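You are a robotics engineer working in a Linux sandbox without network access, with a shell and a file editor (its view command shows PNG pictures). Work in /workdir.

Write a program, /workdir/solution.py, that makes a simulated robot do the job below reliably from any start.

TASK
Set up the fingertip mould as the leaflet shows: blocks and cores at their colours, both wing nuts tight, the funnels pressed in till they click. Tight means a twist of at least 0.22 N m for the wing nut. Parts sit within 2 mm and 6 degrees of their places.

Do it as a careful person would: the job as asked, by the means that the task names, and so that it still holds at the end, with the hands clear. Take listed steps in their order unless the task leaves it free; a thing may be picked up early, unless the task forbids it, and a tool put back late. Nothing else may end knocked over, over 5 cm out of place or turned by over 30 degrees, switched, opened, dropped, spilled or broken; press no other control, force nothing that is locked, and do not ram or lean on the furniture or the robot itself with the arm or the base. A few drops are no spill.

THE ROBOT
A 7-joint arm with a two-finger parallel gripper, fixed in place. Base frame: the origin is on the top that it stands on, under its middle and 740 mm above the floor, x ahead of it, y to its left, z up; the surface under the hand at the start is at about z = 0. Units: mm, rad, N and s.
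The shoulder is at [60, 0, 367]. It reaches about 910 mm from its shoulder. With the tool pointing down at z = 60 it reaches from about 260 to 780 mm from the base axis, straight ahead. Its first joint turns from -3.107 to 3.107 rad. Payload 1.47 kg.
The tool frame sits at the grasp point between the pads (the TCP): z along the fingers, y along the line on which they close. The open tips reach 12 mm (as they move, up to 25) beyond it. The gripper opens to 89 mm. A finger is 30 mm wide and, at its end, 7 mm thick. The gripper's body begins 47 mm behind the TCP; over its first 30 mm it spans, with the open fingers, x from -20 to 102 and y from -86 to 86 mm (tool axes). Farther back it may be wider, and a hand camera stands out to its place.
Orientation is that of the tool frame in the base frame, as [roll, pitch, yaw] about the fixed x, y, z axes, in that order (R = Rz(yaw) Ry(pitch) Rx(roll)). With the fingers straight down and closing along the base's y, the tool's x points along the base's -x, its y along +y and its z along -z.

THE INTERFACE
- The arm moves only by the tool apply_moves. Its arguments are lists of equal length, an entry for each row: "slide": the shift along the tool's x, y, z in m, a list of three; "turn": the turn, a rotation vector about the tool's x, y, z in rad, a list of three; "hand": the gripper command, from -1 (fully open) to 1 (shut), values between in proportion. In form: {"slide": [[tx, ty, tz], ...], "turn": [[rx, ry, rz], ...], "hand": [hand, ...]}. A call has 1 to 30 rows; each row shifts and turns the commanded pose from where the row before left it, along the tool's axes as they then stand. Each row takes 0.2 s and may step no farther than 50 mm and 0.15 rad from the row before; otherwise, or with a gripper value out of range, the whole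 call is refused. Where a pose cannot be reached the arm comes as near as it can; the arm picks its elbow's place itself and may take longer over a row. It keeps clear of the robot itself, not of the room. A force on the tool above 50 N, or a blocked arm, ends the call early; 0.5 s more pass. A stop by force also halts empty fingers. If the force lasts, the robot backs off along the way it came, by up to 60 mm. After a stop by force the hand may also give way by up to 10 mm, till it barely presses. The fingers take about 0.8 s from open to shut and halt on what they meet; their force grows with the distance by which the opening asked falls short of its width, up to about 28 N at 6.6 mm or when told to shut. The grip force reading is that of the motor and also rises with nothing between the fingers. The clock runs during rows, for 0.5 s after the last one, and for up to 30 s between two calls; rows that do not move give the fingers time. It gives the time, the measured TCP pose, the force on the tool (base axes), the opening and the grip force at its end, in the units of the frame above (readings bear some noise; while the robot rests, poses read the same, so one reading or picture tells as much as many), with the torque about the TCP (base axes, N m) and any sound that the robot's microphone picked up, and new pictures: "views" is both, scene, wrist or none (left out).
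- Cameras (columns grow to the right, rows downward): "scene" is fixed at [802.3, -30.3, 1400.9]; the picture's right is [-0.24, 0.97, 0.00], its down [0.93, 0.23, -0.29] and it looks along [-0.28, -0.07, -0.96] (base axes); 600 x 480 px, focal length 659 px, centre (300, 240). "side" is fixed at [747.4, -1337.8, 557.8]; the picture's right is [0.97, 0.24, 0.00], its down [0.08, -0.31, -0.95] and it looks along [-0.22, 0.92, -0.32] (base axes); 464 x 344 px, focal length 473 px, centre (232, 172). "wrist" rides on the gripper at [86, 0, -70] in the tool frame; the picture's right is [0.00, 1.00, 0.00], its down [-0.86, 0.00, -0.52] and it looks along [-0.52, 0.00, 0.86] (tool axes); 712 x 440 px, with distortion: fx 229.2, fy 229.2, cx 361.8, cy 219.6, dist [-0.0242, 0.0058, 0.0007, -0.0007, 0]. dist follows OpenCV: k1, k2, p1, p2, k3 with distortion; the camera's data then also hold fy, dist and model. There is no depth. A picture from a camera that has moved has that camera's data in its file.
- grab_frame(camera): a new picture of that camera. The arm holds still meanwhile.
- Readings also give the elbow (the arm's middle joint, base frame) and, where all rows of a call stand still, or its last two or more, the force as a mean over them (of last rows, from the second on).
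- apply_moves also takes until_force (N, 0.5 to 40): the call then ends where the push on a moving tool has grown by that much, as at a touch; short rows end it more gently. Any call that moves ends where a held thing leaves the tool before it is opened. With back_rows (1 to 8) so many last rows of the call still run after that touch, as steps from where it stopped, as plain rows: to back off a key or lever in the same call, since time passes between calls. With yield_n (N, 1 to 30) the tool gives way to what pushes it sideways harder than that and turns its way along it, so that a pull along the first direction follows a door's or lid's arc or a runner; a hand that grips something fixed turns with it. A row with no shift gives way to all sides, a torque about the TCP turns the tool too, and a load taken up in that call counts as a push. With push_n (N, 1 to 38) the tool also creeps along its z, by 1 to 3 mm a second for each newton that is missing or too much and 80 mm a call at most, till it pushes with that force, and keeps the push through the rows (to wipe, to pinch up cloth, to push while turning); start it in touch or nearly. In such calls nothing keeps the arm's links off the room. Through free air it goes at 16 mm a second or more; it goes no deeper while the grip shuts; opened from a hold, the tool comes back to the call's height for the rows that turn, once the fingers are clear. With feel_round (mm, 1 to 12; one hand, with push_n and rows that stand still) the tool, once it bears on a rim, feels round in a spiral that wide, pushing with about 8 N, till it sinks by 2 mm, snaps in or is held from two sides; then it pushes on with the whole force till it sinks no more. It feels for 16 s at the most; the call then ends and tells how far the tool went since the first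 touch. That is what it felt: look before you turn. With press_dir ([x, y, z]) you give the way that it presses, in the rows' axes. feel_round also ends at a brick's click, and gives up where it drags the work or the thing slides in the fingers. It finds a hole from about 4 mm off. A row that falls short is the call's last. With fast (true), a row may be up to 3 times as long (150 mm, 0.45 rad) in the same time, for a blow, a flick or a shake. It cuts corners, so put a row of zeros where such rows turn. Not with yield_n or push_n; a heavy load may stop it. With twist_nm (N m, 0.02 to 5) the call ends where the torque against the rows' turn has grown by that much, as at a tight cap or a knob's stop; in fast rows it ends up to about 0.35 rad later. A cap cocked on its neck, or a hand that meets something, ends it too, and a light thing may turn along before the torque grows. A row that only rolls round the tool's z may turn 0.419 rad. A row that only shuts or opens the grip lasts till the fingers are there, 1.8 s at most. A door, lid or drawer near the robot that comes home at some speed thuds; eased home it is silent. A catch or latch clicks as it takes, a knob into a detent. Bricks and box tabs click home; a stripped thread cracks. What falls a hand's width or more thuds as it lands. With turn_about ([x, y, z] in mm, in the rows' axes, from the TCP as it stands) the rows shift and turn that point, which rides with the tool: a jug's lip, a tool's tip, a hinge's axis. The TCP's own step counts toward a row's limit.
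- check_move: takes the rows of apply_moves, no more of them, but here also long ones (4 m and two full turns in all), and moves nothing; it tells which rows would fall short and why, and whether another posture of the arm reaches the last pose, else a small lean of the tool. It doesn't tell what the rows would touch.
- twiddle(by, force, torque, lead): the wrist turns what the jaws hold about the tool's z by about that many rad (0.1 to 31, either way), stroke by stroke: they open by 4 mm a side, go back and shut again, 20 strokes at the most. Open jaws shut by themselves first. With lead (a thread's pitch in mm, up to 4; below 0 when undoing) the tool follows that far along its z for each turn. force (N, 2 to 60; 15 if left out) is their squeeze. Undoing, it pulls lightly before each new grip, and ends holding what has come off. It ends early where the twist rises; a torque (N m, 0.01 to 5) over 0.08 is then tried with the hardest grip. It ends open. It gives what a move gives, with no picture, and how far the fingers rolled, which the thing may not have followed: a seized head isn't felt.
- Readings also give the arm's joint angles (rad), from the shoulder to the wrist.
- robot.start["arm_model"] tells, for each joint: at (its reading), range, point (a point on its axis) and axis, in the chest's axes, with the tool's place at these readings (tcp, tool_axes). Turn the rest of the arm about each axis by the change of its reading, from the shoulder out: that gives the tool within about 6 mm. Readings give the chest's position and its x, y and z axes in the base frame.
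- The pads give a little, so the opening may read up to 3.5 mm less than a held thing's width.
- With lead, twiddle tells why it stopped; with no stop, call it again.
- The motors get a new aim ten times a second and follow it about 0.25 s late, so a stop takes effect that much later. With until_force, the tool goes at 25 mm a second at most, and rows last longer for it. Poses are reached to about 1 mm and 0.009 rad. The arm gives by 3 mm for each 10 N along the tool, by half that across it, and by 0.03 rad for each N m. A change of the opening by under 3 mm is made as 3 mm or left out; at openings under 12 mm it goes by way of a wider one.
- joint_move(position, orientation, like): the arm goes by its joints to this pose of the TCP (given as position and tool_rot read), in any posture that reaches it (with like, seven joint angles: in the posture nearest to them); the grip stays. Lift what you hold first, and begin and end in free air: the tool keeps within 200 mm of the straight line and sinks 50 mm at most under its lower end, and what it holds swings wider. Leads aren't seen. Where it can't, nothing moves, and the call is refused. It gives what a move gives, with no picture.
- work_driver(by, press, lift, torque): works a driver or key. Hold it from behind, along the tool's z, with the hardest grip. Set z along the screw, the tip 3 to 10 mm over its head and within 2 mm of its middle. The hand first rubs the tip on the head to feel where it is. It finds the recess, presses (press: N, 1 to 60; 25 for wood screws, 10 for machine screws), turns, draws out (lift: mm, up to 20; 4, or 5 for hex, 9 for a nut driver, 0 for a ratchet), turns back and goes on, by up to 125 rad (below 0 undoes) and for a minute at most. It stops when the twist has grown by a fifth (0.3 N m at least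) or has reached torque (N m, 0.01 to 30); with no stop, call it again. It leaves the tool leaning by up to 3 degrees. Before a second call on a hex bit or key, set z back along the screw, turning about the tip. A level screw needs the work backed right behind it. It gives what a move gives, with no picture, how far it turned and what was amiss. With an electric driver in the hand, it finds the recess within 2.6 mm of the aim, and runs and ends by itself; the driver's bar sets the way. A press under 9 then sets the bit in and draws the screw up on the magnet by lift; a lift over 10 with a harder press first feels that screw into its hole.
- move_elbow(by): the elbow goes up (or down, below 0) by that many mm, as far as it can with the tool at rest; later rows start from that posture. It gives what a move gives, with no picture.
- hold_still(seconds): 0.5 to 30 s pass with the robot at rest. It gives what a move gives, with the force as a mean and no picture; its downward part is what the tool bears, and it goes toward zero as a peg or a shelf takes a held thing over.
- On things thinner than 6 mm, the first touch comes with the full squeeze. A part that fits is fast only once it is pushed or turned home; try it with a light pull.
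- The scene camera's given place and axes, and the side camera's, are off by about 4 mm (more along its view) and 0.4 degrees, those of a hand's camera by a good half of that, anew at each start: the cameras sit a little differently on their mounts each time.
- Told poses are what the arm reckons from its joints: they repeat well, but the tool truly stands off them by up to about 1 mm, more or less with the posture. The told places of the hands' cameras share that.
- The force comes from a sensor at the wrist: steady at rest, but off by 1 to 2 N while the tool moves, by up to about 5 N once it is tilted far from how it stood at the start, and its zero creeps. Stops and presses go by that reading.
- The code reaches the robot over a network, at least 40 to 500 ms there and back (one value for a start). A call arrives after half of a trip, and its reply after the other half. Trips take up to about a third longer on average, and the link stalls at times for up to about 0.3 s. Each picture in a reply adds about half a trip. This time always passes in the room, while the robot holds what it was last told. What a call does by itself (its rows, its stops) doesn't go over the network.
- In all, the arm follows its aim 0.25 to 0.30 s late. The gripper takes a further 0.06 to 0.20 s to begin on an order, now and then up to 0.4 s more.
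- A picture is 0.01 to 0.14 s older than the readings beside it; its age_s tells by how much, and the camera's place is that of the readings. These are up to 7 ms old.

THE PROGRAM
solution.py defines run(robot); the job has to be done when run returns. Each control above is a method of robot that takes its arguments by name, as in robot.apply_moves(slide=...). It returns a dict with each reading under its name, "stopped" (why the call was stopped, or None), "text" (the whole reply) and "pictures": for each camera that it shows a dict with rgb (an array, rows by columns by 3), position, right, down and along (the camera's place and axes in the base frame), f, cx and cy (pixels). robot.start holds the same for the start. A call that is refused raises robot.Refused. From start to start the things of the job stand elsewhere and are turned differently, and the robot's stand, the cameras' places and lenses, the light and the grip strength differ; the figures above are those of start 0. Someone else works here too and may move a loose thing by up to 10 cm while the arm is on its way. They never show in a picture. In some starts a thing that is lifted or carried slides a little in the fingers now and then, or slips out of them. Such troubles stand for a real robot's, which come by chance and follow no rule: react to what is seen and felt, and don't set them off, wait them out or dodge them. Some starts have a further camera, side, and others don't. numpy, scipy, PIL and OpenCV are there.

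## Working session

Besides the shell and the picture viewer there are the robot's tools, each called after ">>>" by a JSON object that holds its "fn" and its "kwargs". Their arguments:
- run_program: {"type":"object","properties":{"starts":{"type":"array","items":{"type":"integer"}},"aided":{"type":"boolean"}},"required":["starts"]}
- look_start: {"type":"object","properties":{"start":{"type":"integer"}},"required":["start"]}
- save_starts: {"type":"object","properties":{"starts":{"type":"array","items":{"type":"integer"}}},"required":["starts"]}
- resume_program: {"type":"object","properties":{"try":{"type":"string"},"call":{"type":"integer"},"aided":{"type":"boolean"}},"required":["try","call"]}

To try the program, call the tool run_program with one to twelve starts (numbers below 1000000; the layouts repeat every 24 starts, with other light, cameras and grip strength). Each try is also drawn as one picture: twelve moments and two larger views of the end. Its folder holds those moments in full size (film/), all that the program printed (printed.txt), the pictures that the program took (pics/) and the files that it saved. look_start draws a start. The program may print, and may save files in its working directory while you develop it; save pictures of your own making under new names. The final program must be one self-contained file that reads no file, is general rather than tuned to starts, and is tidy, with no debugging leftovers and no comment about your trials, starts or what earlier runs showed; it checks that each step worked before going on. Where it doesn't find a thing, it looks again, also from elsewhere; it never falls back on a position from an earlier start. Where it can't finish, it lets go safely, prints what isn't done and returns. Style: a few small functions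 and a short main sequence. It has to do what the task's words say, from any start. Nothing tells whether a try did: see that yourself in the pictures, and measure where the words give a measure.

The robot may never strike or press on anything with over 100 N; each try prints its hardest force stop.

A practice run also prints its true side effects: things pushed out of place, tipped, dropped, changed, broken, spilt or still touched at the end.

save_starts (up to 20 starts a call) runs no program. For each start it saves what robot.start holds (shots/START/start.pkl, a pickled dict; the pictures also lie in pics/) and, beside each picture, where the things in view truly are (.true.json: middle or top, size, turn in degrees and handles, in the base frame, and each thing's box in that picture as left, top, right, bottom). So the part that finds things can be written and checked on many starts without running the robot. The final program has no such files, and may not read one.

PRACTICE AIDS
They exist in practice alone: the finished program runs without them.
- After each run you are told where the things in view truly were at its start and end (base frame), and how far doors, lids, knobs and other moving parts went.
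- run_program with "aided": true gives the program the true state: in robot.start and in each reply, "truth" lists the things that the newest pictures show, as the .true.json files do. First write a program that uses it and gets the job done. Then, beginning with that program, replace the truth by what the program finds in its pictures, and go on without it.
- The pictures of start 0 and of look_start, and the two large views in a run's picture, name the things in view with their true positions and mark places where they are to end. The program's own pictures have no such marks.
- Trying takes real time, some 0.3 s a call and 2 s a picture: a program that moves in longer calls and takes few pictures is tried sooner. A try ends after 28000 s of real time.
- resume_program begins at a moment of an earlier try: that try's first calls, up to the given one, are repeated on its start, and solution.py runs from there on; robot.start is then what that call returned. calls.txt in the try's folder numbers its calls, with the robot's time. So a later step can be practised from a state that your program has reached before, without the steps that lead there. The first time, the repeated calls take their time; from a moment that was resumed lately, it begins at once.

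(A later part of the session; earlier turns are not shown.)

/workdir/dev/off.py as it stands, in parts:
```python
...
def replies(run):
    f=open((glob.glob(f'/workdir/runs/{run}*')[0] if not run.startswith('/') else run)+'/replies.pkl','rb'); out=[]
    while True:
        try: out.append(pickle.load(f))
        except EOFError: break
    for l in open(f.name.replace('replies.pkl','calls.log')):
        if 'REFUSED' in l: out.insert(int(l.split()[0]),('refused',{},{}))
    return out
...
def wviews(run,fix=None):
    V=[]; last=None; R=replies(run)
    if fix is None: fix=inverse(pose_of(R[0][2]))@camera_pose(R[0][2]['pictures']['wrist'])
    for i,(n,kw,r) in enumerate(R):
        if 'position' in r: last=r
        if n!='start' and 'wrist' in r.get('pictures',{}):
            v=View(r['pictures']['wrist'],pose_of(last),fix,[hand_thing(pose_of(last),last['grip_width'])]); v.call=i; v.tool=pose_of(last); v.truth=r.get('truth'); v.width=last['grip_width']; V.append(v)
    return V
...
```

```bash
cd /workdir/dev; cat src/8_skills.py src/9_job.py; cat trace.py e6.py lg.sh build.sh off.py
```

```text
# ------------------------------------------------------------------------------------ skills

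def distance(part, pose, other):
    """How far the part's corners lie apart in two poses, at most."""
    return norm(carry(pose, part.shape.corners) - carry(other, part.shape.corners)).max()


class Hand:
    """Picking parts up and putting them down.

    held is the pose of the part in the tool's frame, and sighted the pose that suits its picture there best;
    a slide in the fingers is told by how the latter changes. origin is where the part was taken from.
    """

    def __init__(self, arm, bench):
        self.arm, self.bench = arm, bench
        self.part = self.held = self.sighted = self.origin = self.plan = None
        self.engaged, self.opening = False, FULL_WIDTH

    def space(self, **options):
        return self.bench.space(self.part, load=self.part and self.part.at(self.held), **options)

    def reach(self, path):
        """Bring the tool to the last pose of a path, in a posture that suits all of it."""
        space = self.space()
        _, joints = space.posture(path, self.arm.joints)
        if joints is None or not self.arm.travel(joints, space):
            raise Trouble("there is no free way for the arm")

    def come_to(self, tools, opening):
        """Bring the fingers, that far open, before the handiest of these poses; return that pose."""
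        space = self.space()
        tool = min(tools, key=lambda tool: space.posture(pick_path(tool), self.arm.joints)[0])
        self.arm.open_to(opening)
        self.reach(pick_path(tool))
        self.engaged, self.opening = True, opening
        return tool

    def choose(self, part, goals, *gone, limit=9.0):
        """The plan that takes the part to a goal or, if that costs over the limit, to where it can be taken better."""
        space = self.bench.space(part, *gone)
        plan = plan_transfer(part, goals, space)
        for stages in part.kind.stages:
            if plan is None or plan.cost > limit:
                staged = plan_transfer(part, staging_goals(part, stages, space, self.bench.mould), space)
                if staged:
                    return staged if plan is None or staged.cost < plan.cost else plan
        return plan

    def take(self, part, goals, limit):
        """Get the part into the fingers for one of the goals, or else one step nearer to that; tell if it is held."""
        self.plan = self.choose(part, goals, limit=limit)
        if self.plan is None:
            self.make_room(part)
        elif self.approach(part):
            self.pick(part)
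            if self.plan.goal in goals:
                return True
            self.set_down()
        return False

    def make_room(self, part):
        """Put aside a neighbour that is in the way of the fingers, or else draw the part into the open."""
        for other in self.bench.neighbours(part, 45):
            if other.shape.radius < 100 and self.choose(part, [], other) and self.choose(other, []):
                self.bench.inspect(other)
                self.plan = self.choose(other, [])
                if self.plan and self.approach(other):
                    self.pick(other)
                    self.set_down()
                return
        self.drag(part)

    def drag(self, part):
        """Draw a part over the table with the shut fingertips lightly on its top."""
        arm, path = self.arm, plan_drag(part, self.bench.space(part))
        if path is None:
            raise Trouble("there is no way to take it")
        arm.open_to(0)
        self.reach(path)
        self.lower(path[2], 10, -3, 3.0)
        arm.move(shift(z=arm.pose[2, 3] - 1.2 - arm.aim[2, 3]) @ arm.aim)
        arm.move(shift(*(path[1] - path[2])[:2, 3]) @ arm.aim, step=3, until_force=15)
        arm.move(shift(z=12) @ arm.aim)
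        arm.move(arm.aim @ shift(z=-APPROACH))

    def approach(self, part):
        """Bring the open fingers before the part; tell whether a look from there shows it still in its place."""
        self.come_to([part.pose @ self.plan.grasp], self.plan.opening)
        before = part.pose
        seen = self.bench.confirm(part, [self.arm.look()], (3, 3, 0.4, 0.01, 0.01, 0.05))
        lay_flat(part)
        self.engaged = seen and distance(part, before, part.pose) < 3
        return self.engaged

    def pick(self, part):
        arm, tool = self.arm, part.pose @ self.plan.grasp
        arm.move(tool @ shift(z=-40))
        if arm.move(tool, step=8, until_force=6) and norm(offset(arm.pose, tool)[:3]) > 2.5:
            raise Trouble("the fingers met something beside it")
        arm.open_to(0)
        if not -4.5 < arm.width - self.plan.width < 2:
            raise Trouble("the fingers missed it")
        self.part, self.origin, self.held, arm.load_width = part, part.pose, inverse(self.plan.grasp), arm.width
        self.sighted = self.held
        self.check_hold((0.7, 0.2, 0.7, 0.005, 0.02, 0.005))
        for pose in way_out(self.space(height=part.cloud[:, 2].max()), arm.aim, arm.width):
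            if arm.move(pose, step=10, until_force=20):
                raise Trouble("it is caught")

    def check_hold(self, leeway=(0.15, 0.15, 0.15, 0.001, 0.001, 0.001)):
        """Look whether the part has moved in the fingers by more than the leeway, and return that view."""
        arm, view = self.arm, self.arm.look()
        frame = arm.pose @ shift(z=fingertip(arm.width) - 8)
        colour, others = None if self.part.colour == "cream" else self.part.colour, self.bench.things(self.part)
        still, slid = (Thing("load", self.part.shape, arm.pose @ self.sighted, colour) for _ in range(2))
        if (fit(still, [view], leeway, others, (3, 2, 1.5), frame) + 0.12
                < fit(slid, [view], [2, 0.2, 4, 0.01, 0.1, 0.01], others, (14, 6, 4, 3, 2, 1.5), frame)):
            self.held, still = inverse(arm.pose) @ slid.pose @ inverse(self.sighted) @ self.held, slid
        self.sighted = inverse(arm.pose) @ still.pose
        return view

    def hover(self, support=None):
        """Bring the part above its goal and line it up by sight; return the tool's pose for the goal."""
        goal = self.plan.goal
        self.reach(place_path(goal.pose @ inverse(self.held), goal.depth))
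        view, pose = self.check_hold(), goal.pose
        if support:
            seen = support.at(support.pose)
            if fit(seen, [view], [1, 1, 0.4, 0.001, 0.001, 0.002], self.bench.things(support), (4, 3, 2, 1.5)) > 0.4:
                pose = seen.pose @ inverse(support.pose) @ pose
        return pose @ inverse(self.held)

    def lower(self, tool, start, end=-2.5, force=6.0):
        """Go gently down between two heights above a pose, till something is felt; tell the height reached."""
        self.arm.move(shift(z=start) @ tool, step=6, until_force=force + 4)
        if not self.arm.reply["stopped"]:
            self.arm.move(shift(z=end) @ tool, step=1.5, until_force=force)
        return self.arm.pose[2, 3] - tool[2, 3]

    def set_down(self):
        """Put the part down at the plan's goal, on the open table."""
        self.lower(self.hover(), 6, force=4.0)
        self.let_go()

    def let_go(self):
        self.withdraw(self.plan.release)

    def withdraw(self, width):
        """Open the fingers that far and draw them back."""
        arm = self.arm
        if self.part:
            self.part.pose, self.part = arm.pose @ self.held, None
        arm.open_to(width)
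        self.engaged = False
        arm.move(arm.aim @ shift(z=-APPROACH), step=15)

    def recover(self):
        """After a trouble: put back what is still held, and get the empty hand clear."""
        arm = self.arm
        if arm.load_width:
            self.plan.goal = Goal(self.origin, 30)
            arm.move(shift(z=45) @ arm.aim, step=10, until_force=20)
            self.set_down()
        elif self.engaged:
            self.withdraw(self.opening)
# --------------------------------------------------------------------------------------- job

BAR_TOP, NUT_START, NUT_GRIP, NUT_OPENING, PITCH = 74.0, 81.3, 103.0, 51.0, 1.25
SNUG, TIGHT = 0.15, 0.36
FUNNEL_TOP, PRESS = 102.0, 42.0


class Job:
    """The steps of the leaflet."""

    def __init__(self, robot):
        self.arm = Arm(robot)
        self.bench = Bench(self.arm)
        self.hand = Hand(self.arm, self.bench)

    def look_round(self):
        """Find the mould, its colours, the leaflet and all parts."""
        bench = self.bench
        views = bench.survey(bench.find_mould())
        bench.read_labels(views)
        bench.find_leaflet(views)
        bench.take_stock(views, bench.parts)
        bench.search(*bench.parts)

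    def station(self, part):
        """Where along the mould the part's colour is marked."""
        return STATIONS[[label.colour for label in self.bench.labels].index(part.colour)]

    def persist(self, step, part, *details):
        """Repeat a step with a part till it tells that it is done."""
        for self.attempt in range(12):
            try:
                self.hand.recover()
                if step(part, *details):
                    return
            except Trouble as trouble:
                print(f"{part.name}: {trouble}")
        raise Trouble(f"gave up on the {part.name}")

    def thread(self, support):
        """Bring the held part into the mouth of its seat; return the tool's pose for the goal."""
        arm, hand, depth = self.arm, self.hand, self.hand.plan.goal.depth
        for _ in range(3):
            tool = hand.hover(support)
            arm.move(shift(z=depth + 8) @ tool)
            if hand.lower(tool, depth + 3, depth - 5) > depth - 3.5:
                arm.stay(3, push_n=9, feel_round=3, press_dir=(-Z @ arm.aim[:3, :3]).tolist())
                arm.aim = arm.pose
            if arm.pose[2, 3] - tool[2, 3] < depth - 3.5:
                return shift(z=tool[2, 3] - arm.aim[2, 3]) @ arm.aim
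            arm.move(shift(z=12) @ arm.aim)
        raise Trouble("it did not go in")

    def put(self, part, seat):
        """Work towards having a part in its seat; tell whether it is seen to sit there."""
        arm, bench, hand = self.arm, self.bench, self.hand
        bench.inspect(part)
        if not seat.holds(part):
            if not hand.take(part, seat.goals(part), 9 + 2 * self.attempt):
                return False
            tool = self.thread(seat.support)
            hand.lower(tool, min(4, arm.pose[2, 3] - tool[2, 3]), force=8.0)
            hand.let_go()
            seated = part.at(seat.nearest(part))
            if fit(seated, [arm.look()], (1, 1, 0.8, 0.01, 0.01, 0.05), bench.things(part)) < 0.55 or not seat.holds(seated):
                return False
            part.pose = seated.pose
        part.pose, part.placed = seat.nearest(part), True
        return True

    def astride(self, nut):
        """The two poses of the tool in which the fingers stand beside the wings of a nut on its stud."""
        place = shift(*nut.pose[:2, 3], self.bench.mould.pose[2, 3] + NUT_GRIP)
        return around(place @ turn(Z * heading(nut.pose[:3, 0])) @ turn(Y * PI), 2)

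    def clearance(self, nut):
        """How high a nut stands above the bar."""
        return nut.pose[2, 3] - self.bench.mould.pose[2, 3] - BAR_TOP

    def stroke(self, nut, angle, step, torque):
        """Take a new grip on the nut and turn it by up to that angle; tell how far it went and if it met the torque."""
        arm = self.arm
        arm.open_to(NUT_OPENING)
        arm.move(min(self.astride(nut), key=lambda tool: norm(offset(arm.aim, tool))))
        if arm.joints[6] > 1.2 and arm.roll(-PI, 0.4, 0.2):
            raise Trouble("the fingers caught on its wings")
        arm.open_to(0)
        if not 13 < arm.width < 24:
            raise Trouble("the fingers missed it")
        start = heading(arm.pose[:3, 0])
        stopped = arm.roll(min(angle, 2.0 - arm.joints[6], 30 * step - 0.01, 4), step, torque)
        turned = (start - heading(arm.pose[:3, 0]) + 1) % (2 * PI) - 1
        nut.pose = nut.pose @ turn(-Z * turned) @ shift(z=-turned * PITCH / (2 * PI))
        if stopped and "torque" not in stopped:
            raise Trouble(f"the hand was stopped ({stopped})")
        return turned, bool(stopped)

    def screw(self, nut, torque):
        """Run a nut down to the bar and, with a torque, on till it bears that; tell whether it is seen down there."""
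        arm, bench, hand = self.arm, self.bench, self.hand
        hand.come_to(self.astride(nut), NUT_OPENING)
        bench.confirm(nut, [arm.look()], (0.02, 0.02, 0.02, 0.001, 0.001, 0.2))
        if arm.move(min(self.astride(nut), key=lambda tool: norm(offset(arm.aim, tool))), step=10, until_force=8):
            raise Trouble("the fingers met something beside it")
        firm = False
        while self.clearance(nut) > 0.2 and not firm:
            _, firm = self.stroke(nut, (self.clearance(nut) - 0.17) * 2 * PI / PITCH, 0.3, 0.3)
        for _ in range(8 if torque else 0):
            turned, firm = self.stroke(nut, PI, 0.06, torque)
            firm = firm and turned < 0.15
            if firm:
                break
        hand.withdraw(NUT_OPENING)
        seen = nut.at(nut.pose)
        if fit(seen, [arm.look()], (0.2, 0.2, 4, 0.002, 0.002, 0.03), bench.things(nut)) > 0.45 and self.clearance(seen) > 1.6:
            nut.pose = shift(z=self.clearance(seen) - self.clearance(nut) - 0.5) @ nut.pose
            return False
        return firm or not torque

    def press(self, funnel, snaps):
        """Press on a funnel with the shut fingers till it clicks; snaps is the count of clicks before it was put in."""
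        arm = self.arm
        if arm.snaps == snaps:
            top = shift(*funnel.pose[:2, 3], self.bench.mould.pose[2, 3] + FUNNEL_TOP + fingertip(0))
            tool = self.hand.come_to(around(top @ turn(Z * (heading(self.bench.mould.pose[:3, 0]) + self.attempt)) @ turn(Y * PI), 4), 0)
            self.hand.lower(tool, 10, -3, 3.0)
            while arm.snaps == snaps and norm(arm.force) < PRESS and arm.pose[2, 3] > tool[2, 3] - 4 and arm.aim[2, 3] > tool[2, 3] - 20:
                arm.move(shift(z=-1.5 if norm(arm.force) < 30 else -0.8) @ arm.aim)
            self.hand.withdraw(0)
        return arm.snaps > snaps

    def set_blocks(self):
        for block in self.bench.blocks:
            self.persist(self.put, block, Seat(self.bench.mould, shift(self.station(block), 0, 8), 16))

    def lay_plate(self):
        self.persist(self.put, self.bench.plate, Seat(self.bench.mould, shift(z=44), 44))

    def hang_cores(self):
        for core in self.bench.cores:
            self.persist(self.put, core, Seat(self.bench.plate, shift(self.station(core), STUD_Y, -22), 30))

    def lay_bar(self):
        self.persist(self.put, self.bench.bar, Seat(self.bench.mould, shift(0, STUD_Y, 64), 24))

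    def fit_nuts(self):
        """The bar rocks on the cores, so both nuts go down to it before either is tightened."""
        first, second = self.bench.nuts
        for nut, x in zip(self.bench.nuts, STUDS):
            self.persist(self.put, nut, Seat(self.bench.mould, shift(x, STUD_Y, NUT_START), STUD_TOP - NUT_START, True))
        for nut, torque in ((first, 0), (second, SNUG), (first, TIGHT), (second, TIGHT)):
            self.persist(self.screw, nut, torque)

    def fit_funnels(self):
        for funnel, x in zip(self.bench.funnels, STATIONS):
            snaps = self.arm.snaps
            self.persist(self.put, funnel, Seat(self.bench.plate, shift(x, FUNNEL_Y, 1.8), 6.2, True))
            self.persist(self.press, funnel, snaps)

    def stand_clear(self):
        """Put down what is still held, and take the hand up and away from the mould."""
        for _ in range(3):
            try:
                self.hand.recover()
                self.arm.move(shift(z=max(0, 230 - self.arm.pose[2, 3])) @ self.arm.aim, until_force=10)
                return
            except Trouble as trouble:
                print(trouble)


def run(robot):
    job = Job(robot)
    steps = [job.look_round, job.set_blocks, job.lay_plate, job.hang_cores, job.lay_bar, job.fit_nuts, job.fit_funnels]
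    try:
        while steps:
            steps[0]()
            steps.pop(0)
        print("The mould is set up.")
    except Trouble as trouble:
        print(f"Stopped: {trouble}. Not done:", ", ".join(step.__name__.replace("_", " ") for step in steps))
    job.stand_clear()
import pickle as _pk, time as _time
_LOG=open('calls.log','w')
def note(*a): print('  #',*a,file=_LOG,flush=True)
class Trace:
    "dev only: logs every call"
    def __init__(s, robot):
        s.r=robot; s.start=robot.start; s.Refused=robot.Refused; s.n=0; s.q=robot.start['joint angles']; Trace.last=s; s.pk=open('replies.pkl','wb'); _pk.dump(('start',{},robot.start),s.pk)
    def __getattr__(s,name):
        f=getattr(s.r,name)
        def call(**kw):
            s.n+=1; short={k:v for k,v in kw.items() if k not in('slide','turn','hand','position','orientation','like','camera','views')}
            if 'slide' in kw:
                short.update(n=len(kw['slide']),d=(np.sum(kw['slide'],0)*1000).round(1).tolist(),h=round(kw['hand'][-1],2))
                t=np.sum(kw['turn'],0).round(3)
                if abs(t).max()>.004: short['t']=t.tolist()
            short=' '.join(f'{k}={np.round(v,2).tolist()}' for k,v in short.items()).replace(', ',',')
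            try: r=f(**kw)
            except Exception as e:
                print(s.n,name,short,'REFUSED',e,np.round(kw.get('like',0),2),'from',s.q,file=_LOG,flush=True); raise
            skip=('clock','position','tool_rot','force:','wrist_torque','grip_width','grasp_force','joint angles','elbow','chest','joints allow','taken')
            extra=[l for l in r['text'].split('\n') if not l.startswith(skip)]
            print(s.n,name[:5],short,'->',*[str(r[k]).replace(' ','') for k in('position','force','wrist_torque','grip_width') if k in r],extra if extra else '',file=_LOG,flush=True)
            _pk.dump((name,kw,r),s.pk); s.pk.flush(); Trace.last=s; s.q=r.get('joint angles',s.q)
            return r
        return call
np.set_printoptions(precision=2,suppress=True,linewidth=170)
_fit=fit; _FITS=open('fits.pkl','wb'); _QUIET=[0]
def fit(thing,views,spread,others=(),reaches=(8,4,3,2,1.5),frame=None,**kw):
    p0=thing.pose; m0=thing.middle; q=_fit(thing,views,spread,others,reaches,frame,**kw)
    if not _QUIET[0] and thing.name!='leaflet':
        R=np.eye(3) if frame is None else frame[:3,:3]
        note('fit',thing.name,round(q,2),(thing.middle-m0)@R,offset(p0,thing.pose)[3:]@R/DEG)
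        _pk.dump((Trace.last.n,thing.name,p0,thing.pose,q),_FITS); _FITS.flush()
    return q
_locate=locate
def locate(part,*a,**k):
    _QUIET[0]=1; r=_locate(part,*a,**k); _QUIET[0]=0
    note('locate',part.name,None if r is None else (part.at(r).middle,round(np.degrees(np.arccos(np.clip(r[2,2],-1,1)))))); return r
_plan=plan_transfer
def plan_transfer(part,goals,*a,**k):
    t=_time.time(); p=_plan(part,goals,*a,**k); ang=lambda t: round(np.degrees(np.arccos(min(1,-t[2,2])))*(1 if t[2,0]>0 else -1))
    note('plan',part.name,len(goals),p and f'cost {p.cost:.1f} w{p.width} open{p.opening} rel{p.release} lean {ang(part.pose@p.grasp)},{ang(p.goal.pose@p.grasp)} tcp{p.grasp[:3,3]}',f'{_time.time()-t:.1f}s'); return p
def dump(b,name='state.pkl'):
    _pk.dump(dict(mould=b.mould.pose,board=b.board.pose,fix=b.arm.mount,parts=[(p.pose,p.placed) for p in b.parts],labels=[l.colour for l in b.labels],call=Trace.last.n,hand=b.arm.hand),open(name,'wb'))
def load(b,path):
    c=_pk.load(open(path,'rb')); b.board.pose=c['board']; b.set_mould(c['mould']); b.arm.mount[:]=c['fix']; b.arm.hand=c['hand']
    b.labels=[Thing('label',LABEL,b.mould.pose@shift(x),k) for x,k in zip(STATIONS,c['labels'])]
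    for p,(q,pl) in zip(b.parts,c['parts']): p.pose,p.placed=q,pl
_run=run; _persist=Job.persist; _T0=_time.time(); _K=[0]
def persist(self,step,part,*a):
    _K[0]+=1; dump(self.bench,f's{_K[0]}.pkl'); note('=====',_K[0],step.__name__,part.name); n0=Trace.last.n
    _persist(self,step,part,*a)
    if self.attempt: note('attempts',self.attempt+1)
Job.persist=persist
_init=Trouble.__init__
def _tr(self,msg): note('TROUBLE',msg); _init(self,msg)
Trouble.__init__=_tr
def run(robot):
    _run(Trace(robot)); print('calls',Trace.last.n,'time',round(_time.time()-_T0),'cpu',round(_time.process_time()))
#!/bin/bash
# lg.sh run : condensed call log
cat /workdir/runs/$1*/calls.log | sed 's/the commanded pose.*//; s/d=.0.0,0.0,0.0. //; s/.mean force[^]]*\].//; s/stopped in row/stop/; s/the force on the tool changed by as much as was asked//; s/the torque grew by the amount asked//; s/apply //; s/\.0,/,/g; s/\.0\]/]/g; s/array//' | cut -c1-190
#!/bin/bash
# build.sh [experiment.py]: sources (+ experiment, which may redefine run) -> solution.py
cd /workdir/dev
python3 - "$@" <<'P'
import glob,sys
parts=[open(f).read().strip('\n') for f in sorted(glob.glob('src/*.py'))+sys.argv[1:]]
open('../solution.py','w').write('\n\n\n'.join(parts)+'\n')
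open('sol.py','w').write('\n\n\n'.join(open(f).read().strip('\n') for f in sorted(glob.glob('src/*.py')))+'\n')
P
python3 -m py_compile ../solution.py && wc -l ../solution.py
"offline helpers"
import pickle, glob, numpy as np, cv2, sys
sys.path.insert(0,'/workdir/dev')
from sol import *
import vis, truth
np.set_printoptions(precision=3,suppress=True,linewidth=160)
def replies(run):
    f=open((glob.glob(f'/workdir/runs/{run}*')[0] if not run.startswith('/') else run)+'/replies.pkl','rb'); out=[]
    while True:
        try: out.append(pickle.load(f))
        except EOFError: break
    for l in open(f.name.replace('replies.pkl','calls.log')):
        if 'REFUSED' in l: out.insert(int(l.split()[0]),('refused',{},{}))
    return out
def pose_of(r):
    p=shift(*r['position']); p[:3,:3]=Rotation.from_euler('xyz',r['tool_rot']).as_matrix(); return p
def hand_thing(pose,width):
    boxes = hand_boxes(width)[:-2]
    return Thing("hand", Shape([box(*(limits + [[-1], [1]]).T) for limits in boxes], spacing=99), pose)
def wviews(run,fix=None):
    V=[]; last=None; R=replies(run)
    if fix is None: fix=inverse(pose_of(R[0][2]))@camera_pose(R[0][2]['pictures']['wrist'])
    for i,(n,kw,r) in enumerate(R):
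        if 'position' in r: last=r
        if n!='start' and 'wrist' in r.get('pictures',{}):
            v=View(r['pictures']['wrist'],pose_of(last),fix,[hand_thing(pose_of(last),last['grip_width'])]); v.call=i; v.tool=pose_of(last); v.truth=r.get('truth'); v.width=last['grip_width']; V.append(v)
    return V
def draw(view,things,z=2,crop=None,others=None,gain=1.0):
    im=cv2.resize(np.clip(view.rgb*gain,0,255).astype(np.uint8),None,fx=z,fy=z,interpolation=cv2.INTER_CUBIC)
    for t in things:
        if t.pose is None: continue
        _,px,_,c=outline(view,t,[o for o in (things if others is None else others) if o is not t and o.pose is not None])
        for p in px: cv2.circle(im,(int(round((p[0]+.5)*z*16-8)),int(round((p[1]+.5)*z*16-8))),10 if z>2 else 6,(255,0,255),-1,shift=4)
    if crop is not None:
        c=view.project(np.array(crop[0],float)); h=crop[1]
        im=cv2.getRectSubPix(im,(int(2*h*z),int(2*h*z)),(float(c[0]*z),float(c[1]*z)))
    return im
def survey(s):
    c=pickle.load(open('/workdir/dev/cals.pkl','rb'))[s]; V=wviews(c['run'],c['fix']); b=Bench(None); b.set_mould(c['mould']); return b,V
def maskim(v):
    im=np.full(v.rgb.shape,110,np.uint8)
    for k,c in dict(table=(150,130,90),grey=(0,160,120),white=(255,255,255),black=(0,0,0),red=(255,0,0),yellow=(255,255,0),blue=(0,0,255)).items():
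        if k in v.masks: im[v.masks[k]>0]=c
    return im
def closeups(run):
    c=pickle.load(open(glob.glob(f'/workdir/runs/{run}*')[0]+'/cal.pkl','rb')); V=wviews(run,c['fix']); b=Bench(None); b.set_mould(c['mould'])
    for p,q in zip(b.parts,c['parts']): p.pose=q
    return b,{i:[V[k] for k in ks] for i,ks in c['idx'].items()}
def zoom(view,things,P,half=45,z=4,gain=1.0):
    c=np.round(view.project(np.array(P,float)))-half
    im=cv2.warpAffine(np.clip(view.rgb*gain,0,255).astype(np.uint8),np.array([[1/z,0,c[0]],[0,1/z,c[1]]]),(2*half*z,2*half*z),flags=cv2.INTER_CUBIC|cv2.WARP_INVERSE_MAP)
    for t in things:
        for p in (outline(view,t,[o for o in things if o is not t])[1]-c)*z: cv2.circle(im,(int(p[0]*16),int(p[1]*16)),12,(0,255,0) if t.colour=='red' else (255,0,255),-1,cv2.LINE_AA,shift=4)
    return im
def fits(run):
    f=open(glob.glob(f'/workdir/runs/{run}*')[0]+'/fits.pkl','rb'); out=[]
    while True:
        try: out.append(pickle.load(f))
        except EOFError: return out
def state(run,name): return pickle.load(open(glob.glob(f'/workdir/runs/{run}*')[0]+f'/{name}.pkl','rb'))
```

```bash
cd /workdir/dev; ls ../runs | tail -14; ./lg.sh 032_start1/ 2>/dev/null | head -1; for s in 1 4 9 16 20; do echo == $s; grep -n "=====\|TROUBLE\|nut" ../runs/032_start$s/calls.log | sed -n '/===== 9/,$p' | grep -v "fit wing" | cut -c1-150 | head -22; done
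```

```text
029_start9
030_start8
031_start0
031_start16
031_start20
031_start8
032_start0
032_start1
032_start12
032_start16
032_start2
032_start20
032_start4
032_start9
== 1
338:  # ===== 9 put wing nut
344:  # locate wing nut (array([410.79, -96.63,   6.54]), 89)
346:  # plan wing nut 12 None 0.6s
347:  # plan wing nut 288 None 1.5s
348:  # plan wing nut 96 cost 3.6 w21.8 open37.8 rel31.8 lean 2,8 tcp[-2.73 20.75 10.9 ] 3.5s
372:  # locate wing nut (array([ 459.76, -142.58,    3.56]), 91)
374:  # plan wing nut 12 None 0.2s
375:  # plan wing nut 288 None 0.4s
376:  # plan wing nut 96 None 1.0s
389:  # locate wing nut (array([ 446.58, -173.19,   10.18]), 89)
390:  # plan wing nut 12 None 0.2s
391:  # plan wing nut 288 None 0.5s
392:  # plan wing nut 96 cost 3.2 w21.8 open37.8 rel31.8 lean 11,-8 tcp[-2.67 20.25 10.9 ] 1.8s
416:  # locate wing nut None
421:  # locate wing nut (array([ 461.11, -162.11,    7.32]), 90)
426:  # locate wing nut (array([ 461.  , -159.68,    3.86]), 89)
427:  # plan wing nut 12 None 0.2s
428:  # plan wing nut 288 None 0.4s
429:  # plan wing nut 96 cost 7.5 w21.8 open31.8 rel31.8 lean -2,15 tcp[ 9.93 21.59 10.9 ] 1.5s
453:  # locate wing nut None
458:  # locate wing nut (array([ 459.63, -157.65,    8.27]), 89)
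463:  # locate wing nut (array([ 461.36, -156.53,    7.25]), 91)
== 4
433:  # ===== 9 put wing nut
438:  # locate wing nut (array([427.49, -45.98,   8.3 ]), 90)
440:  # plan wing nut 12 None 0.2s
441:  # plan wing nut 288 None 2.9s
442:  # plan wing nut 96 cost 0.9 w39.2 open55.2 rel49.2 lean 0,0 tcp[ 0.   17.43 16.5 ] 0.6s
467:  # locate wing nut (array([482.38,   3.03,   6.38]), 88)
469:  # plan wing nut 12 None 0.2s
470:  # plan wing nut 288 None 0.5s
471:  # plan wing nut 96 cost 4.1 w21.8 open37.8 rel31.8 lean 2,8 tcp[ 2.8  21.24 10.9 ] 1.4s
495:  # locate wing nut (array([496.37,  16.94,   7.64]), 91)
496:  # plan wing nut 12 None 0.2s
497:  # plan wing nut 288 None 0.5s
498:  # plan wing nut 96 cost 4.2 w21.8 open37.8 rel31.8 lean -3,15 tcp[-0.38 21.77 10.9 ] 2.8s
522:  # locate wing nut (array([495.38,  10.86,   5.73]), 90)
523:  # plan wing nut 12 None 0.2s
524:  # plan wing nut 288 None 0.4s
525:  # plan wing nut 96 cost 4.4 w21.8 open37.8 rel31.8 lean -1,15 tcp[-1.68 21.73 10.9 ] 1.3s
549:  # locate wing nut (array([496.42,  17.2 ,   5.43]), 91)
550:  # plan wing nut 12 None 0.2s
551:  # plan wing nut 288 None 0.7s
552:  # plan wing nut 96 cost 5.7 w21.8 open37.8 rel31.8 lean -2,15 tcp[ 5.8  21.66 10.9 ] 1.4s
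576:  # locate wing nut (array([496.67,  17.57,   7.85]), 92)
== 9
326:  # ===== 9 put wing nut
333:  # locate wing nut (array([ 216.1, -132.8,    8.3]), 90)
335:  # plan wing nut 12 None 0.3s
336:  # plan wing nut 288 cost 6.8 w39.2 open55.2 rel49.2 lean -8,58 tcp[ 0.   19.55 13.02] 2.3s
366:  # locate wing nut (array([206.29, 404.36,  10.9 ]), 0)
367:  # plan wing nut 12 cost 0.6 w39.2 open55.2 rel49.2 lean 0,0 tcp[ 0.    0.   26.93] 2.1s
395:  # ===== 10 put wing nut
400:  # locate wing nut (array([ 278.14, -341.51,    5.54]), 92)
402:  # plan wing nut 12 None 0.1s
403:  # plan wing nut 288 None 0.3s
404:  # plan wing nut 96 cost 6.1 w39.2 open55.2 rel49.2 lean 4,0 tcp[ 0.   22.43 10.5 ] 0.8s
428:  # locate wing nut (array([ 157.79, -321.76,    7.61]), 89)
430:  # plan wing nut 12 None 0.1s
431:  # plan wing nut 288 None 0.3s
432:  # plan wing nut 96 cost 4.8 w21.8 open37.8 rel31.8 lean -2,15 tcp[ 0.38 21.77 10.9 ] 2.3s
456:  # locate wing nut (array([ 164.58, -319.42,    5.6 ]), 93)
458:  # plan wing nut 12 None 0.1s
459:  # plan wing nut 288 None 0.3s
460:  # plan wing nut 96 cost 6.8 w21.8 open31.8 rel31.8 lean 3,15 tcp[ 1.94 22.7  10.9 ] 0.8s
484:  # locate wing nut (array([ 157.73, -321.71,    8.34]), 90)
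486:  # plan wing nut 12 None 0.1s
487:  # plan wing nut 288 None 0.3s
== 16
336:  # ===== 9 put wing nut
341:  # locate wing nut (array([ 502.71, -251.7 ,    7.82]), 93)
343:  # plan wing nut 12 None 0.2s
344:  # plan wing nut 288 cost 9.0 w39.2 open49.2 rel49.2 lean -11,58 tcp[ 0.   22.79 11.43] 2.6s
369:  # locate wing nut (array([ 437.23, -236.43,   10.9 ]), 0)
370:  # plan wing nut 12 cost 0.4 w39.2 open55.2 rel49.2 lean 0,0 tcp[ 0.    0.   26.93] 1.6s
398:  # ===== 10 put wing nut
405:  # locate wing nut (array([ 614.08, -195.35,    4.41]), 92)
408:  # plan wing nut 12 None 0.3s
409:  # plan wing nut 288 None 1.0s
410:  # plan wing nut 96 None 4.4s
426:  # locate wing nut (array([ 632.15, -220.39,    8.3 ]), 90)
430:  # plan wing nut 12 None 0.4s
431:  # plan wing nut 288 cost 4.2 w39.2 open55.2 rel49.2 lean -7,58 tcp[ 0.   19.26 19.04] 2.1s
459:  # locate wing nut (array([ 419.34, -258.16,    8.42]), 90)
460:  # plan wing nut 12 None 0.2s
461:  # plan wing nut 288 None 0.5s
462:  # plan wing nut 96 cost 3.1 w21.8 open37.8 rel31.8 lean -7,8 tcp[ 2.67 20.25 10.9 ] 1.3s
486:  # locate wing nut (array([ 424.61, -252.17,    8.3 ]), 90)
487:  # plan wing nut 12 cost 4.8 w39.2 open55.2 rel49.2 lean -30,60 tcp[ 0.   22.26 17.8 ] 0.9s
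496:  # locate wing nut (array([ 425.28, -251.38,    5.14]), 94)
497:  # plan wing nut 12 None 0.1s
== 20
329:  # ===== 9 put wing nut
335:  # locate wing nut (array([187.62, -85.63,   8.3 ]), 90)
338:  # plan wing nut 12 None 0.2s
339:  # plan wing nut 288 None 0.6s
340:  # plan wing nut 96 cost 3.3 w39.2 open55.2 rel49.2 lean 0,0 tcp[ 0.   17.43 10.5 ] 2.1s
375:  # locate wing nut (array([203.59, 397.43,   5.48]), 89)
376:  # plan wing nut 12 None 0.1s
377:  # plan wing nut 288 None 0.4s
378:  # plan wing nut 96 cost 5.0 w21.8 open37.8 rel31.8 lean -1,15 tcp[-3.74 21.7  10.9 ] 1.0s
402:  # locate wing nut (array([198.23, 402.17,   6.47]), 90)
403:  # plan wing nut 12 None 0.2s
404:  # plan wing nut 288 None 0.8s
405:  # plan wing nut 96 cost 4.2 w21.8 open37.8 rel31.8 lean -1,15 tcp[-0.38 21.77 10.9 ] 3.2s
429:  # locate wing nut (array([203.55, 400.61,   7.6 ]), 94)
430:  # plan wing nut 12 None 0.1s
431:  # plan wing nut 288 None 0.3s
432:  # plan wing nut 96 cost 4.5 w21.8 open37.8 rel31.8 lean 4,15 tcp[-1.68 21.73 10.9 ] 1.1s
456:  # locate wing nut (array([203.42, 398.75,   5.61]), 92)
457:  # plan wing nut 12 None 0.1s
458:  # plan wing nut 288 None 0.5s
459:  # plan wing nut 96 cost 5.8 w21.8 open37.8 rel31.8 lean 4,0 tcp[-6.   22.43 10.9 ] 1.1s
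483:  # locate wing nut (array([201.59, 398.61,   5.12]), 87)
```

```bash
cd /workdir/dev; cat truth.py vis.py | head -60; ls ../runs/032_start1
```

```text
import pickle, json, glob, numpy as np
def things(s):
    T={}
    for f in glob.glob(f'/workdir/shots/{s}/pics/*.true.json'):
        for t in json.load(open(f))['things']: T[(t['name'],tuple(t['centre']))]=t
    return list(T.values())
def start(s): return pickle.load(open(f'/workdir/shots/{s}/start.pkl','rb'))
def mould(s):
    b=[t for t in things(s) if t['name']=='keeper bar'][0]; a=np.radians(b['yaw'])
    u=np.array([np.cos(a),np.sin(a)]); v=np.array([-u[1],u[0]])
    return np.array(b['centre'][:2])-200*u-115*v,u,v,b['yaw']
import numpy as np, cv2, pickle
def camR(c): return np.array([c['right'],c['down'],c['along']],float)
def proj(c,P):
    P=np.asarray(P,float); q=(P-c['position'])@camR(c).T
    x,y=q[...,0]/q[...,2],q[...,1]/q[...,2]
    if 'dist' in c:
        k1,k2,p1,p2,k3=c['dist']; r2=x*x+y*y; d=1+k1*r2+k2*r2*r2+k3*r2**3
        x,y=x*d+2*p1*x*y+p2*(r2+2*x*x), y*d+p1*(r2+2*y*y)+2*p2*x*y
    return np.stack([c['f']*x+c['cx'],c.get('fy',c['f'])*y+c['cy']],-1)
def plane(c,o,ex,ey,xr,yr,s,off=-0.5):
    "picture resampled on a plane; columns along ex, rows along -ey"
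    xs=np.arange(xr[0],xr[1],1/s); ys=np.arange(yr[1],yr[0],-1/s)
    P=np.asarray(o,float)+xs[None,:,None]*np.asarray(ex,float)+ys[:,None,None]*np.asarray(ey,float)
    uv=(proj(c,P)+off).astype(np.float32)
    return cv2.remap(c['rgb'],uv[...,0],uv[...,1],cv2.INTER_CUBIC)
def grid(im,xr,yr,s,step=10,lines=False):
    im=im.copy()
    for x in range(int(np.ceil(xr[0]/step))*step,xr[1],step):
        X=int(round((x-xr[0])*s)); cv2.line(im,(X,0),(X,8),(255,0,255),1); cv2.putText(im,str(x),(X+2,20),0,0.35,(255,0,255),1)
        for y in range(int(np.ceil(yr[0]/step))*step,yr[1],step):
            Y=int(round((yr[1]-y)*s)); cv2.circle(im,(X,Y),1,(255,0,255),-1)
    for y in range(int(np.ceil(yr[0]/step))*step,yr[1],step):
        Y=int(round((yr[1]-y)*s)); cv2.putText(im,str(y),(2,Y-2),0,0.35,(255,0,255),1)
    return im
def save(name,ims,cols=1):
    if not isinstance(ims,list): ims=[ims]
    h=max(i.shape[0] for i in ims); w=max(i.shape[1] for i in ims)
    ims=[np.pad(i if i.ndim==3 else np.dstack([i]*3),((0,h-i.shape[0]),(0,w-i.shape[1]),(0,0))) for i in ims]
    while len(ims)%cols: ims.append(np.zeros_like(ims[0]))
    cv2.imwrite('/workdir/view/'+name+'.png',np.vstack([np.hstack(ims[i:i+cols]) for i in range(0,len(ims),cols)])[...,::-1])
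def crop(c,P,half,z):
    u,v=proj(c,P); im=cv2.getRectSubPix(c['rgb'],(2*half,2*half),(float(u),float(v)))
    return cv2.resize(im,None,fx=z,fy=z,interpolation=cv2.INTER_CUBIC)
calls.log
calls.txt
film
film.png
fits.pkl
pics
printed.txt
replies.pkl
s1.pkl
s2.pkl
s3.pkl
s4.pkl
s5.pkl
s6.pkl
s7.pkl
s8.pkl
s9.pkl
solution.py
```

```bash
cd /workdir/dev; ./lg.sh 032_start1/ >/dev/null 2>&1; sed -n 338,430p ../runs/032_start1/calls.log | cut -c1-170 | grep -v "joint\b" | head -70; cat > t9.py <<'E'
from off import *
V=wviews('032_start1')
R=replies('032_start1')
for v in V:
    if 255<v.call<330: print(v.call,[ (t['centre'],t.get('yaw'),{k:t[k] for k in t if k not in('centre','yaw','name','box')}) for t in v.truth if 'nut' in t['name']][:2])
E
python3 t9.py | cut -c1-330 | head -12
```

```text
  # ===== 9 put wing nut
225 apply n=1 d=[0.0,0.0,0.0] h=0.37 -> [430.0,-131.4,114.9] [0.3,-0.1,0.4] [0.01,0.02,-0.01] 28.5 ['mean force: [0.26, -0.12, 0.44]']
227 apply n=1 d=[0.0,0.0,0.0] h=0.37 -> [448.4,-30.2,94.4] [0.4,-0.1,0.1] [0.0,0.04,-0.03] 28.5 ['mean force: [0.33, -0.12, -0.01]']
  # locate wing nut (array([410.79, -96.63,   6.54]), 89)
  # fit wing nut 0.8 [ 0.94  1.48 -0.04] [-0.07  0.27  1.  ]
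  # plan wing nut 12 None 0.6s
  # plan wing nut 288 None 1.5s
  # plan wing nut 96 cost 3.6 w21.8 open37.8 rel31.8 lean 2,8 tcp[-2.73 20.75 10.9 ] 3.5s
228 apply n=1 d=[0.0,0.0,0.0] h=0.15 -> [448.4,-30.2,94.4] [0.4,-0.1,0.0] [-0.01,0.05,-0.02] 37.2 ['mean force: [0.33, -0.13, -0.03]']
230 apply n=1 d=[0.0,0.0,0.0] h=0.15 -> [408.9,-99.1,86.9] [0.1,0.0,0.3] [0.0,0.0,0.0] 37.2 ['mean force: [0.13, -0.07, 0.33]']
  # fit wing nut 0.89 [-0.48 -0.46 -0.07] [ 0.2  -0.03  0.45]
231 apply n=1 d=[-0.8,-0.2,20.0] h=0.15 t=[0.0,0.0,-0.01] -> [408.6,-99.3,67.5] [0.4,-0.1,0.7] [0.01,0.05,0.01] 37.2 
232 apply until_force=6 n=6 d=[0.0,0.0,40.0] h=0.15 -> [409.5,-97.7,26.5] [0.3,-0.1,0.5] [0.01,0.03,0.0] 37.2 
233 apply n=1 d=[0.0,0.0,0.0] h=1.0 -> [409.6,-97.8,27.0] [0.2,0.0,0.3] [0.0,0.01,0.0] 21.6 ['mean force: [0.26, -0.06, 0.36]']
234 apply n=1 d=[0.0,0.0,0.0] h=1.0 -> [409.6,-97.7,27.0] [0.4,0.0,0.3] [0.0,0.04,0.0] 21.6 ['mean force: [0.26, -0.05, 0.25]']
  # fit load 0.66 [-0.61  0.24 -0.15] [-0.07  2.37  0.06]
  # fit load 0.85 [ 2.75  0.24 -3.7 ] [-0.15  5.98  0.14]
235 apply until_force=20 n=5 d=[1.9,0.4,-45.0] h=1.0 -> [409.7,-97.9,72.3] [0.2,0.1,-0.1] [-0.01,0.03,0.0] 21.6 
237 apply n=1 d=[0.0,0.0,0.0] h=1.0 -> [462.3,-138.1,49.8] [0.4,0.1,0.0] [-0.02,0.05,0.01] 21.6 ['mean force: [0.34, 0.06, 0.12]']
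  # fit load 0.7 [-0.05  0.06 -0.01] [0. 0. 0.]
  # fit load 0.65 [ 0.18  0.15 -0.31] [0.03 0.77 0.2 ]
238 apply until_force=8.0 n=4 d=[-0.5,0.0,19.0] h=1.0 -> [462.3,-137.9,31.1] [0.2,0.1,0.2] [-0.01,0.02,0.0] 21.6 
239 apply until_force=4.0 n=6 d=[-0.2,0.0,8.5] h=1.0 -> [461.7,-138.7,26.8] [0.5,0.1,0.6] [-0.02,0.06,-0.02] 21.6 ["stopped in row 6: the force on the tool changed by as 
240 apply n=1 d=[0.0,0.0,0.0] h=0.28 -> [461.7,-138.7,26.8] [0.4,0.0,0.4] [-0.01,0.06,-0.02] 31.5 ['mean force: [0.41, 0.1, 0.54]']
241 apply n=4 d=[0.0,0.0,-60.0] h=0.28 -> [462.6,-136.9,86.8] [0.2,0.0,0.2] [0.01,0.02,0.01] 31.5 
243 apply n=1 d=[0.0,0.0,0.0] h=0.28 -> [479.8,-106.8,115.0] [0.3,-0.1,0.2] [0.01,0.03,0.0] 31.5 ['mean force: [0.34, -0.06, 0.29]']
245 apply n=1 d=[0.0,0.0,0.0] h=0.28 -> [382.8,-141.1,94.1] [0.5,-0.1,-0.1] [0.05,0.03,0.02] 31.5 ['mean force: [0.51, -0.05, -0.04]']
  # locate wing nut (array([ 459.76, -142.58,    3.56]), 91)
  # fit wing nut 0.71 [-0.44  1.96 -0.07] [ 0.79  0.76 -0.41]
  # plan wing nut 12 None 0.2s
  # plan wing nut 288 None 0.4s
  # plan wing nut 96 None 1.0s
246 apply n=1 d=[0.0,0.0,0.0] h=1.0 -> [382.8,-141.1,94.0] [0.5,-0.1,-0.1] [0.06,0.04,0.02] 0.0 ['mean force: [0.48, -0.12, -0.03]']
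248 apply until_force=7.0 n=10 d=[0.0,0.0,60.0] h=1.0 -> [462.8,-142.8,45.9] [0.4,-0.1,0.5] [0.01,0.05,-0.01] 0.0 
249 apply until_force=3.0 n=9 d=[0.0,0.0,13.0] h=1.0 -> [462.6,-142.6,40.6] [0.1,0.0,1.1] [0.0,0.02,-0.01] 0.0 ["stopped in row 6: the force on the tool changed by as muc
250 apply n=1 d=[0.0,0.0,1.2] h=1.0 -> [462.6,-142.7,40.6] [-0.4,-0.1,2.9] [0.02,0.04,0.0] 0.0 
251 apply until_force=15 n=12 d=[-32.3,-13.4,0.0] h=1.0 -> [449.2,-174.9,40.5] [0.4,0.5,3.5] [0.01,0.04,-0.01] 0.0 
252 apply n=1 d=[0.0,0.0,-12.0] h=1.0 -> [448.5,-175.4,50.5] [0.5,-0.1,0.5] [0.01,0.05,-0.01] 0.0 
253 apply n=3 d=[0.0,0.0,-60.0] h=1.0 -> [448.9,-175.1,110.7] [0.7,-0.4,0.6] [0.04,0.08,-0.01] 0.0 
255 apply n=1 d=[0.0,0.0,0.0] h=1.0 -> [459.7,-182.3,115.1] [0.4,0.1,0.4] [-0.02,0.04,0.0] 0.0 ['mean force: [0.35, 0.14, 0.35]']
257 apply n=1 d=[0.0,0.0,0.0] h=1.0 -> [393.5,-103.9,94.1] [0.5,-0.2,0.0] [0.06,0.04,0.0] 0.0 ['mean force: [0.5, -0.18, -0.08]']
  # locate wing nut (array([ 446.58, -173.19,   10.18]), 89)
  # plan wing nut 12 None 0.2s
  # plan wing nut 288 None 0.5s
  # plan wing nut 96 cost 3.2 w21.8 open37.8 rel31.8 lean 11,-8 tcp[-2.67 20.25 10.9 ] 1.8s
258 apply n=1 d=[0.0,0.0,0.0] h=0.15 -> [393.5,-103.9,94.2] [0.5,-0.1,0.0] [0.05,0.04,0.0] 38.1 ['mean force: [0.52, -0.21, -0.07]']
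260 apply n=1 d=[0.0,0.0,0.0] h=0.15 -> [439.2,-186.7,88.9] [0.2,-0.3,0.4] [0.04,0.02,0.0] 38.1 ['mean force: [0.26, -0.2, 0.42]']
  # fit wing nut 0.8 [-0.23 -0.31 -0.08] [ 0.06  0.06 -0.27]
261 apply n=1 d=[-0.4,0.0,20.0] h=0.15 t=[0.0,0.0,0.0] -> [441.1,-183.5,69.3] [0.2,-0.4,0.5] [0.06,0.0,0.0] 38.1 
262 apply until_force=6 n=5 d=[0.0,0.0,40.0] h=0.15 -> [444.7,-177.5,29.6] [0.3,-0.1,0.6] [0.01,0.03,0.01] 38.1 
263 apply n=1 d=[0.0,0.0,0.0] h=1.0 -> [444.8,-177.5,29.7] [0.4,-0.2,0.8] [0.01,0.02,0.0] 21.6 ['mean force: [0.33, -0.14, 0.7]']
264 apply n=1 d=[0.0,0.0,0.0] h=1.0 -> [444.7,-177.5,29.7] [0.4,-0.1,0.8] [0.0,0.03,0.0] 21.6 ['mean force: [0.4, -0.17, 0.8]']
  # fit load 0.83 [0.41 0.19 0.42] [ 0.01 -0.78  0.07]
  # fit load 0.84 [-0.15  0.18  0.99] [ 0.04 -1.18  0.28]
265 apply until_force=20 n=5 d=[8.6,-0.5,-44.2] h=1.0 -> [444.2,-177.0,75.0] [0.2,-0.2,0.3] [0.03,0.02,0.0] 21.6 
267 apply n=1 d=[0.0,0.0,0.0] h=1.0 -> [461.8,-158.7,53.0] [0.4,-0.1,-0.1] [0.0,0.05,0.0] 21.6 ['mean force: [0.43, -0.07, -0.07]']
  # fit load 0.86 [-0.01 -0.03 -0.01] [-0.  0.  0.]
  # fit load 0.86 [-0.02 -0.03 -0.05] [-0.09  0.09  0.32]
268 apply until_force=8.0 n=4 d=[2.5,0.0,18.8] h=1.0 -> [461.8,-158.7,34.6] [0.2,0.0,0.0] [0.0,0.03,0.0] 21.6 
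269 apply until_force=4.0 n=6 d=[1.1,0.0,8.4] h=1.0 -> [461.7,-158.6,29.9] [0.5,0.1,0.7] [-0.01,0.06,-0.01] 21.6 ["stopped in row 5: the force on the tool changed by as m
270 apply n=1 d=[0.0,0.0,0.0] h=0.28 -> [461.6,-158.6,29.9] [0.4,0.0,0.4] [-0.02,0.06,0.0] 32.1 ['mean force: [0.4, 0.04, 0.37]']
271 apply n=4 d=[0.0,0.0,-60.0] h=0.28 -> [464.9,-151.4,89.4] [0.2,0.0,0.1] [-0.01,0.02,0.0] 32.1 
273 apply n=1 d=[0.0,0.0,0.0] h=0.28 -> [426.0,-181.1,114.9] [0.3,-0.2,0.2] [0.02,0.05,0.01] 32.1 ['mean force: [0.37, -0.15, 0.29]']
275 apply n=1 d=[0.0,0.0,0.0] h=0.28 -> [527.2,-199.0,94.6] [0.1,-0.2,1.0] [-0.05,-0.02,-0.02] 32.1 ['mean force: [0.09, -0.12, 0.88]']
  # locate wing nut None
277 apply n=1 d=[0.0,0.0,0.0] h=0.28 -> [488.7,-26.2,223.2] [0.0,-0.3,0.8] [-0.02,-0.04,-0.02] 32.1 ['mean force: [0.01, -0.3, 0.76]']
279 apply n=1 d=[0.0,0.0,0.0] h=0.28 -> [403.5,14.6,240.4] [0.4,-0.1,0.3] [0.01,0.06,-0.01] 32.1 ['mean force: [0.46, -0.07, 0.29]']
  # locate wing nut (array([ 461.11, -162.11,    7.32]), 90)
281 apply n=1 d=[0.0,0.0,0.0] h=0.28 -> [421.4,-162.1,114.8] [0.4,-0.1,0.4] [0.02,0.04,0.0] 32.1 ['mean force: [0.39, -0.04, 0.5]']
283 apply n=1 d=[0.0,0.0,0.0] h=0.28 -> [499.1,-229.0,94.5] [0.1,0.0,0.9] [-0.06,-0.01,-0.01] 32.1 ['mean force: [0.01, -0.11, 0.99]']
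256 [([201.0, -176.0, 9.0], 76.0, {'size': [40.0, 17.0, 22.0], 'tilt': 90, 'foot_top_z': [0.0, 17.0]}), ([229.0, -264.0, 9.0], 20.0, {'size': [40.0, 17.0, 22.0], 'tilt': 90, 'foot_top_z': [0.0, 17.0]})]
259 [([201.0, -176.0, 9.0], 76.0, {'size': [40.0, 17.0, 22.0], 'tilt': 90, 'foot_top_z': [0.0, 17.0]}), ([229.0, -264.0, 9.0], 20.0, {'size': [40.0, 17.0, 22.0], 'tilt': 90, 'foot_top_z': [0.0, 17.0]})]
263 [([201.0, -176.0, 9.0], 76.0, {'size': [40.0, 17.0, 22.0], 'tilt': 90, 'foot_top_z': [0.0, 17.0]}), ([229.0, -264.0, 9.0], 20.0, {'size': [40.0, 17.0, 22.0], 'tilt': 90, 'foot_top_z': [0.0, 17.0]})]
268 [([303.0, 188.0, 120.0], 0.0, {'size': [40.0, 17.0, 22.0], 'tilt': 2, 'foot_top_z': [109.0, 131.0]}), ([229.0, -264.0, 9.0], 20.0, {'size': [40.0, 17.0, 22.0], 'tilt': 90, 'foot_top_z': [0.0, 17.0]})]
277 [([303.0, 188.0, 92.0], 0.0, {'size': [40.0, 17.0, 22.0], 'tilt': 0, 'foot_top_z': [81.0, 103.0]}), ([229.0, -264.0, 9.0], 20.0, {'size': [40.0, 17.0, 22.0], 'tilt': 90, 'foot_top_z': [0.0, 17.0]})]
281 [([303.0, 188.0, 92.0], 0.0, {'size': [40.0, 17.0, 22.0], 'tilt': 0, 'foot_top_z': [81.0, 103.0]}), ([229.0, -264.0, 9.0], 20.0, {'size': [40.0, 17.0, 22.0], 'tilt': 90, 'foot_top_z': [0.0, 17.0]})]
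283 [([303.0, 188.0, 92.0], 0.0, {'size': [40.0, 17.0, 22.0], 'tilt': 0, 'foot_top_z': [81.0, 103.0]}), ([229.0, -264.0, 9.0], 20.0, {'size': [40.0, 17.0, 22.0], 'tilt': 90, 'foot_top_z': [0.0, 17.0]})]
286 [([303.0, 188.0, 92.0], 0.0, {'size': [40.0, 17.0, 22.0], 'tilt': 0, 'foot_top_z': [81.0, 103.0]}), ([229.0, -264.0, 9.0], 20.0, {'size': [40.0, 17.0, 22.0], 'tilt': 90, 'foot_top_z': [0.0, 17.0]})]
290 [([303.0, 188.0, 92.0], 0.0, {'size': [40.0, 17.0, 22.0], 'tilt': 0, 'foot_top_z': [81.0, 103.0]}), ([229.0, -264.0, 9.0], 20.0, {'size': [40.0, 17.0, 22.0], 'tilt': 90, 'foot_top_z': [0.0, 17.0]})]
296 [([303.0, 188.0, 92.0], 0.0, {'size': [40.0, 17.0, 22.0], 'tilt': 0, 'foot_top_z': [81.0, 103.0]}), ([303.0, -29.0, 115.0], -151.0, {'size': [40.0, 17.0, 22.0], 'tilt': 1, 'foot_top_z': [104.0, 126.0]})]
304 [([303.0, 188.0, 92.0], 0.0, {'size': [40.0, 17.0, 22.0], 'tilt': 0, 'foot_top_z': [81.0, 103.0]}), ([303.0, -28.0, 92.0], -151.0, {'size': [40.0, 17.0, 22.0], 'tilt': 0, 'foot_top_z': [81.0, 103.0]})]
309 [([303.0, 188.0, 92.0], 0.0, {'size': [40.0, 17.0, 22.0], 'tilt': 0, 'foot_top_z': [81.0, 103.0]}), ([303.0, -28.0, 92.0], -151.0, {'size': [40.0, 17.0, 22.0], 'tilt': 0, 'foot_top_z': [81.0, 103.0]})]
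```

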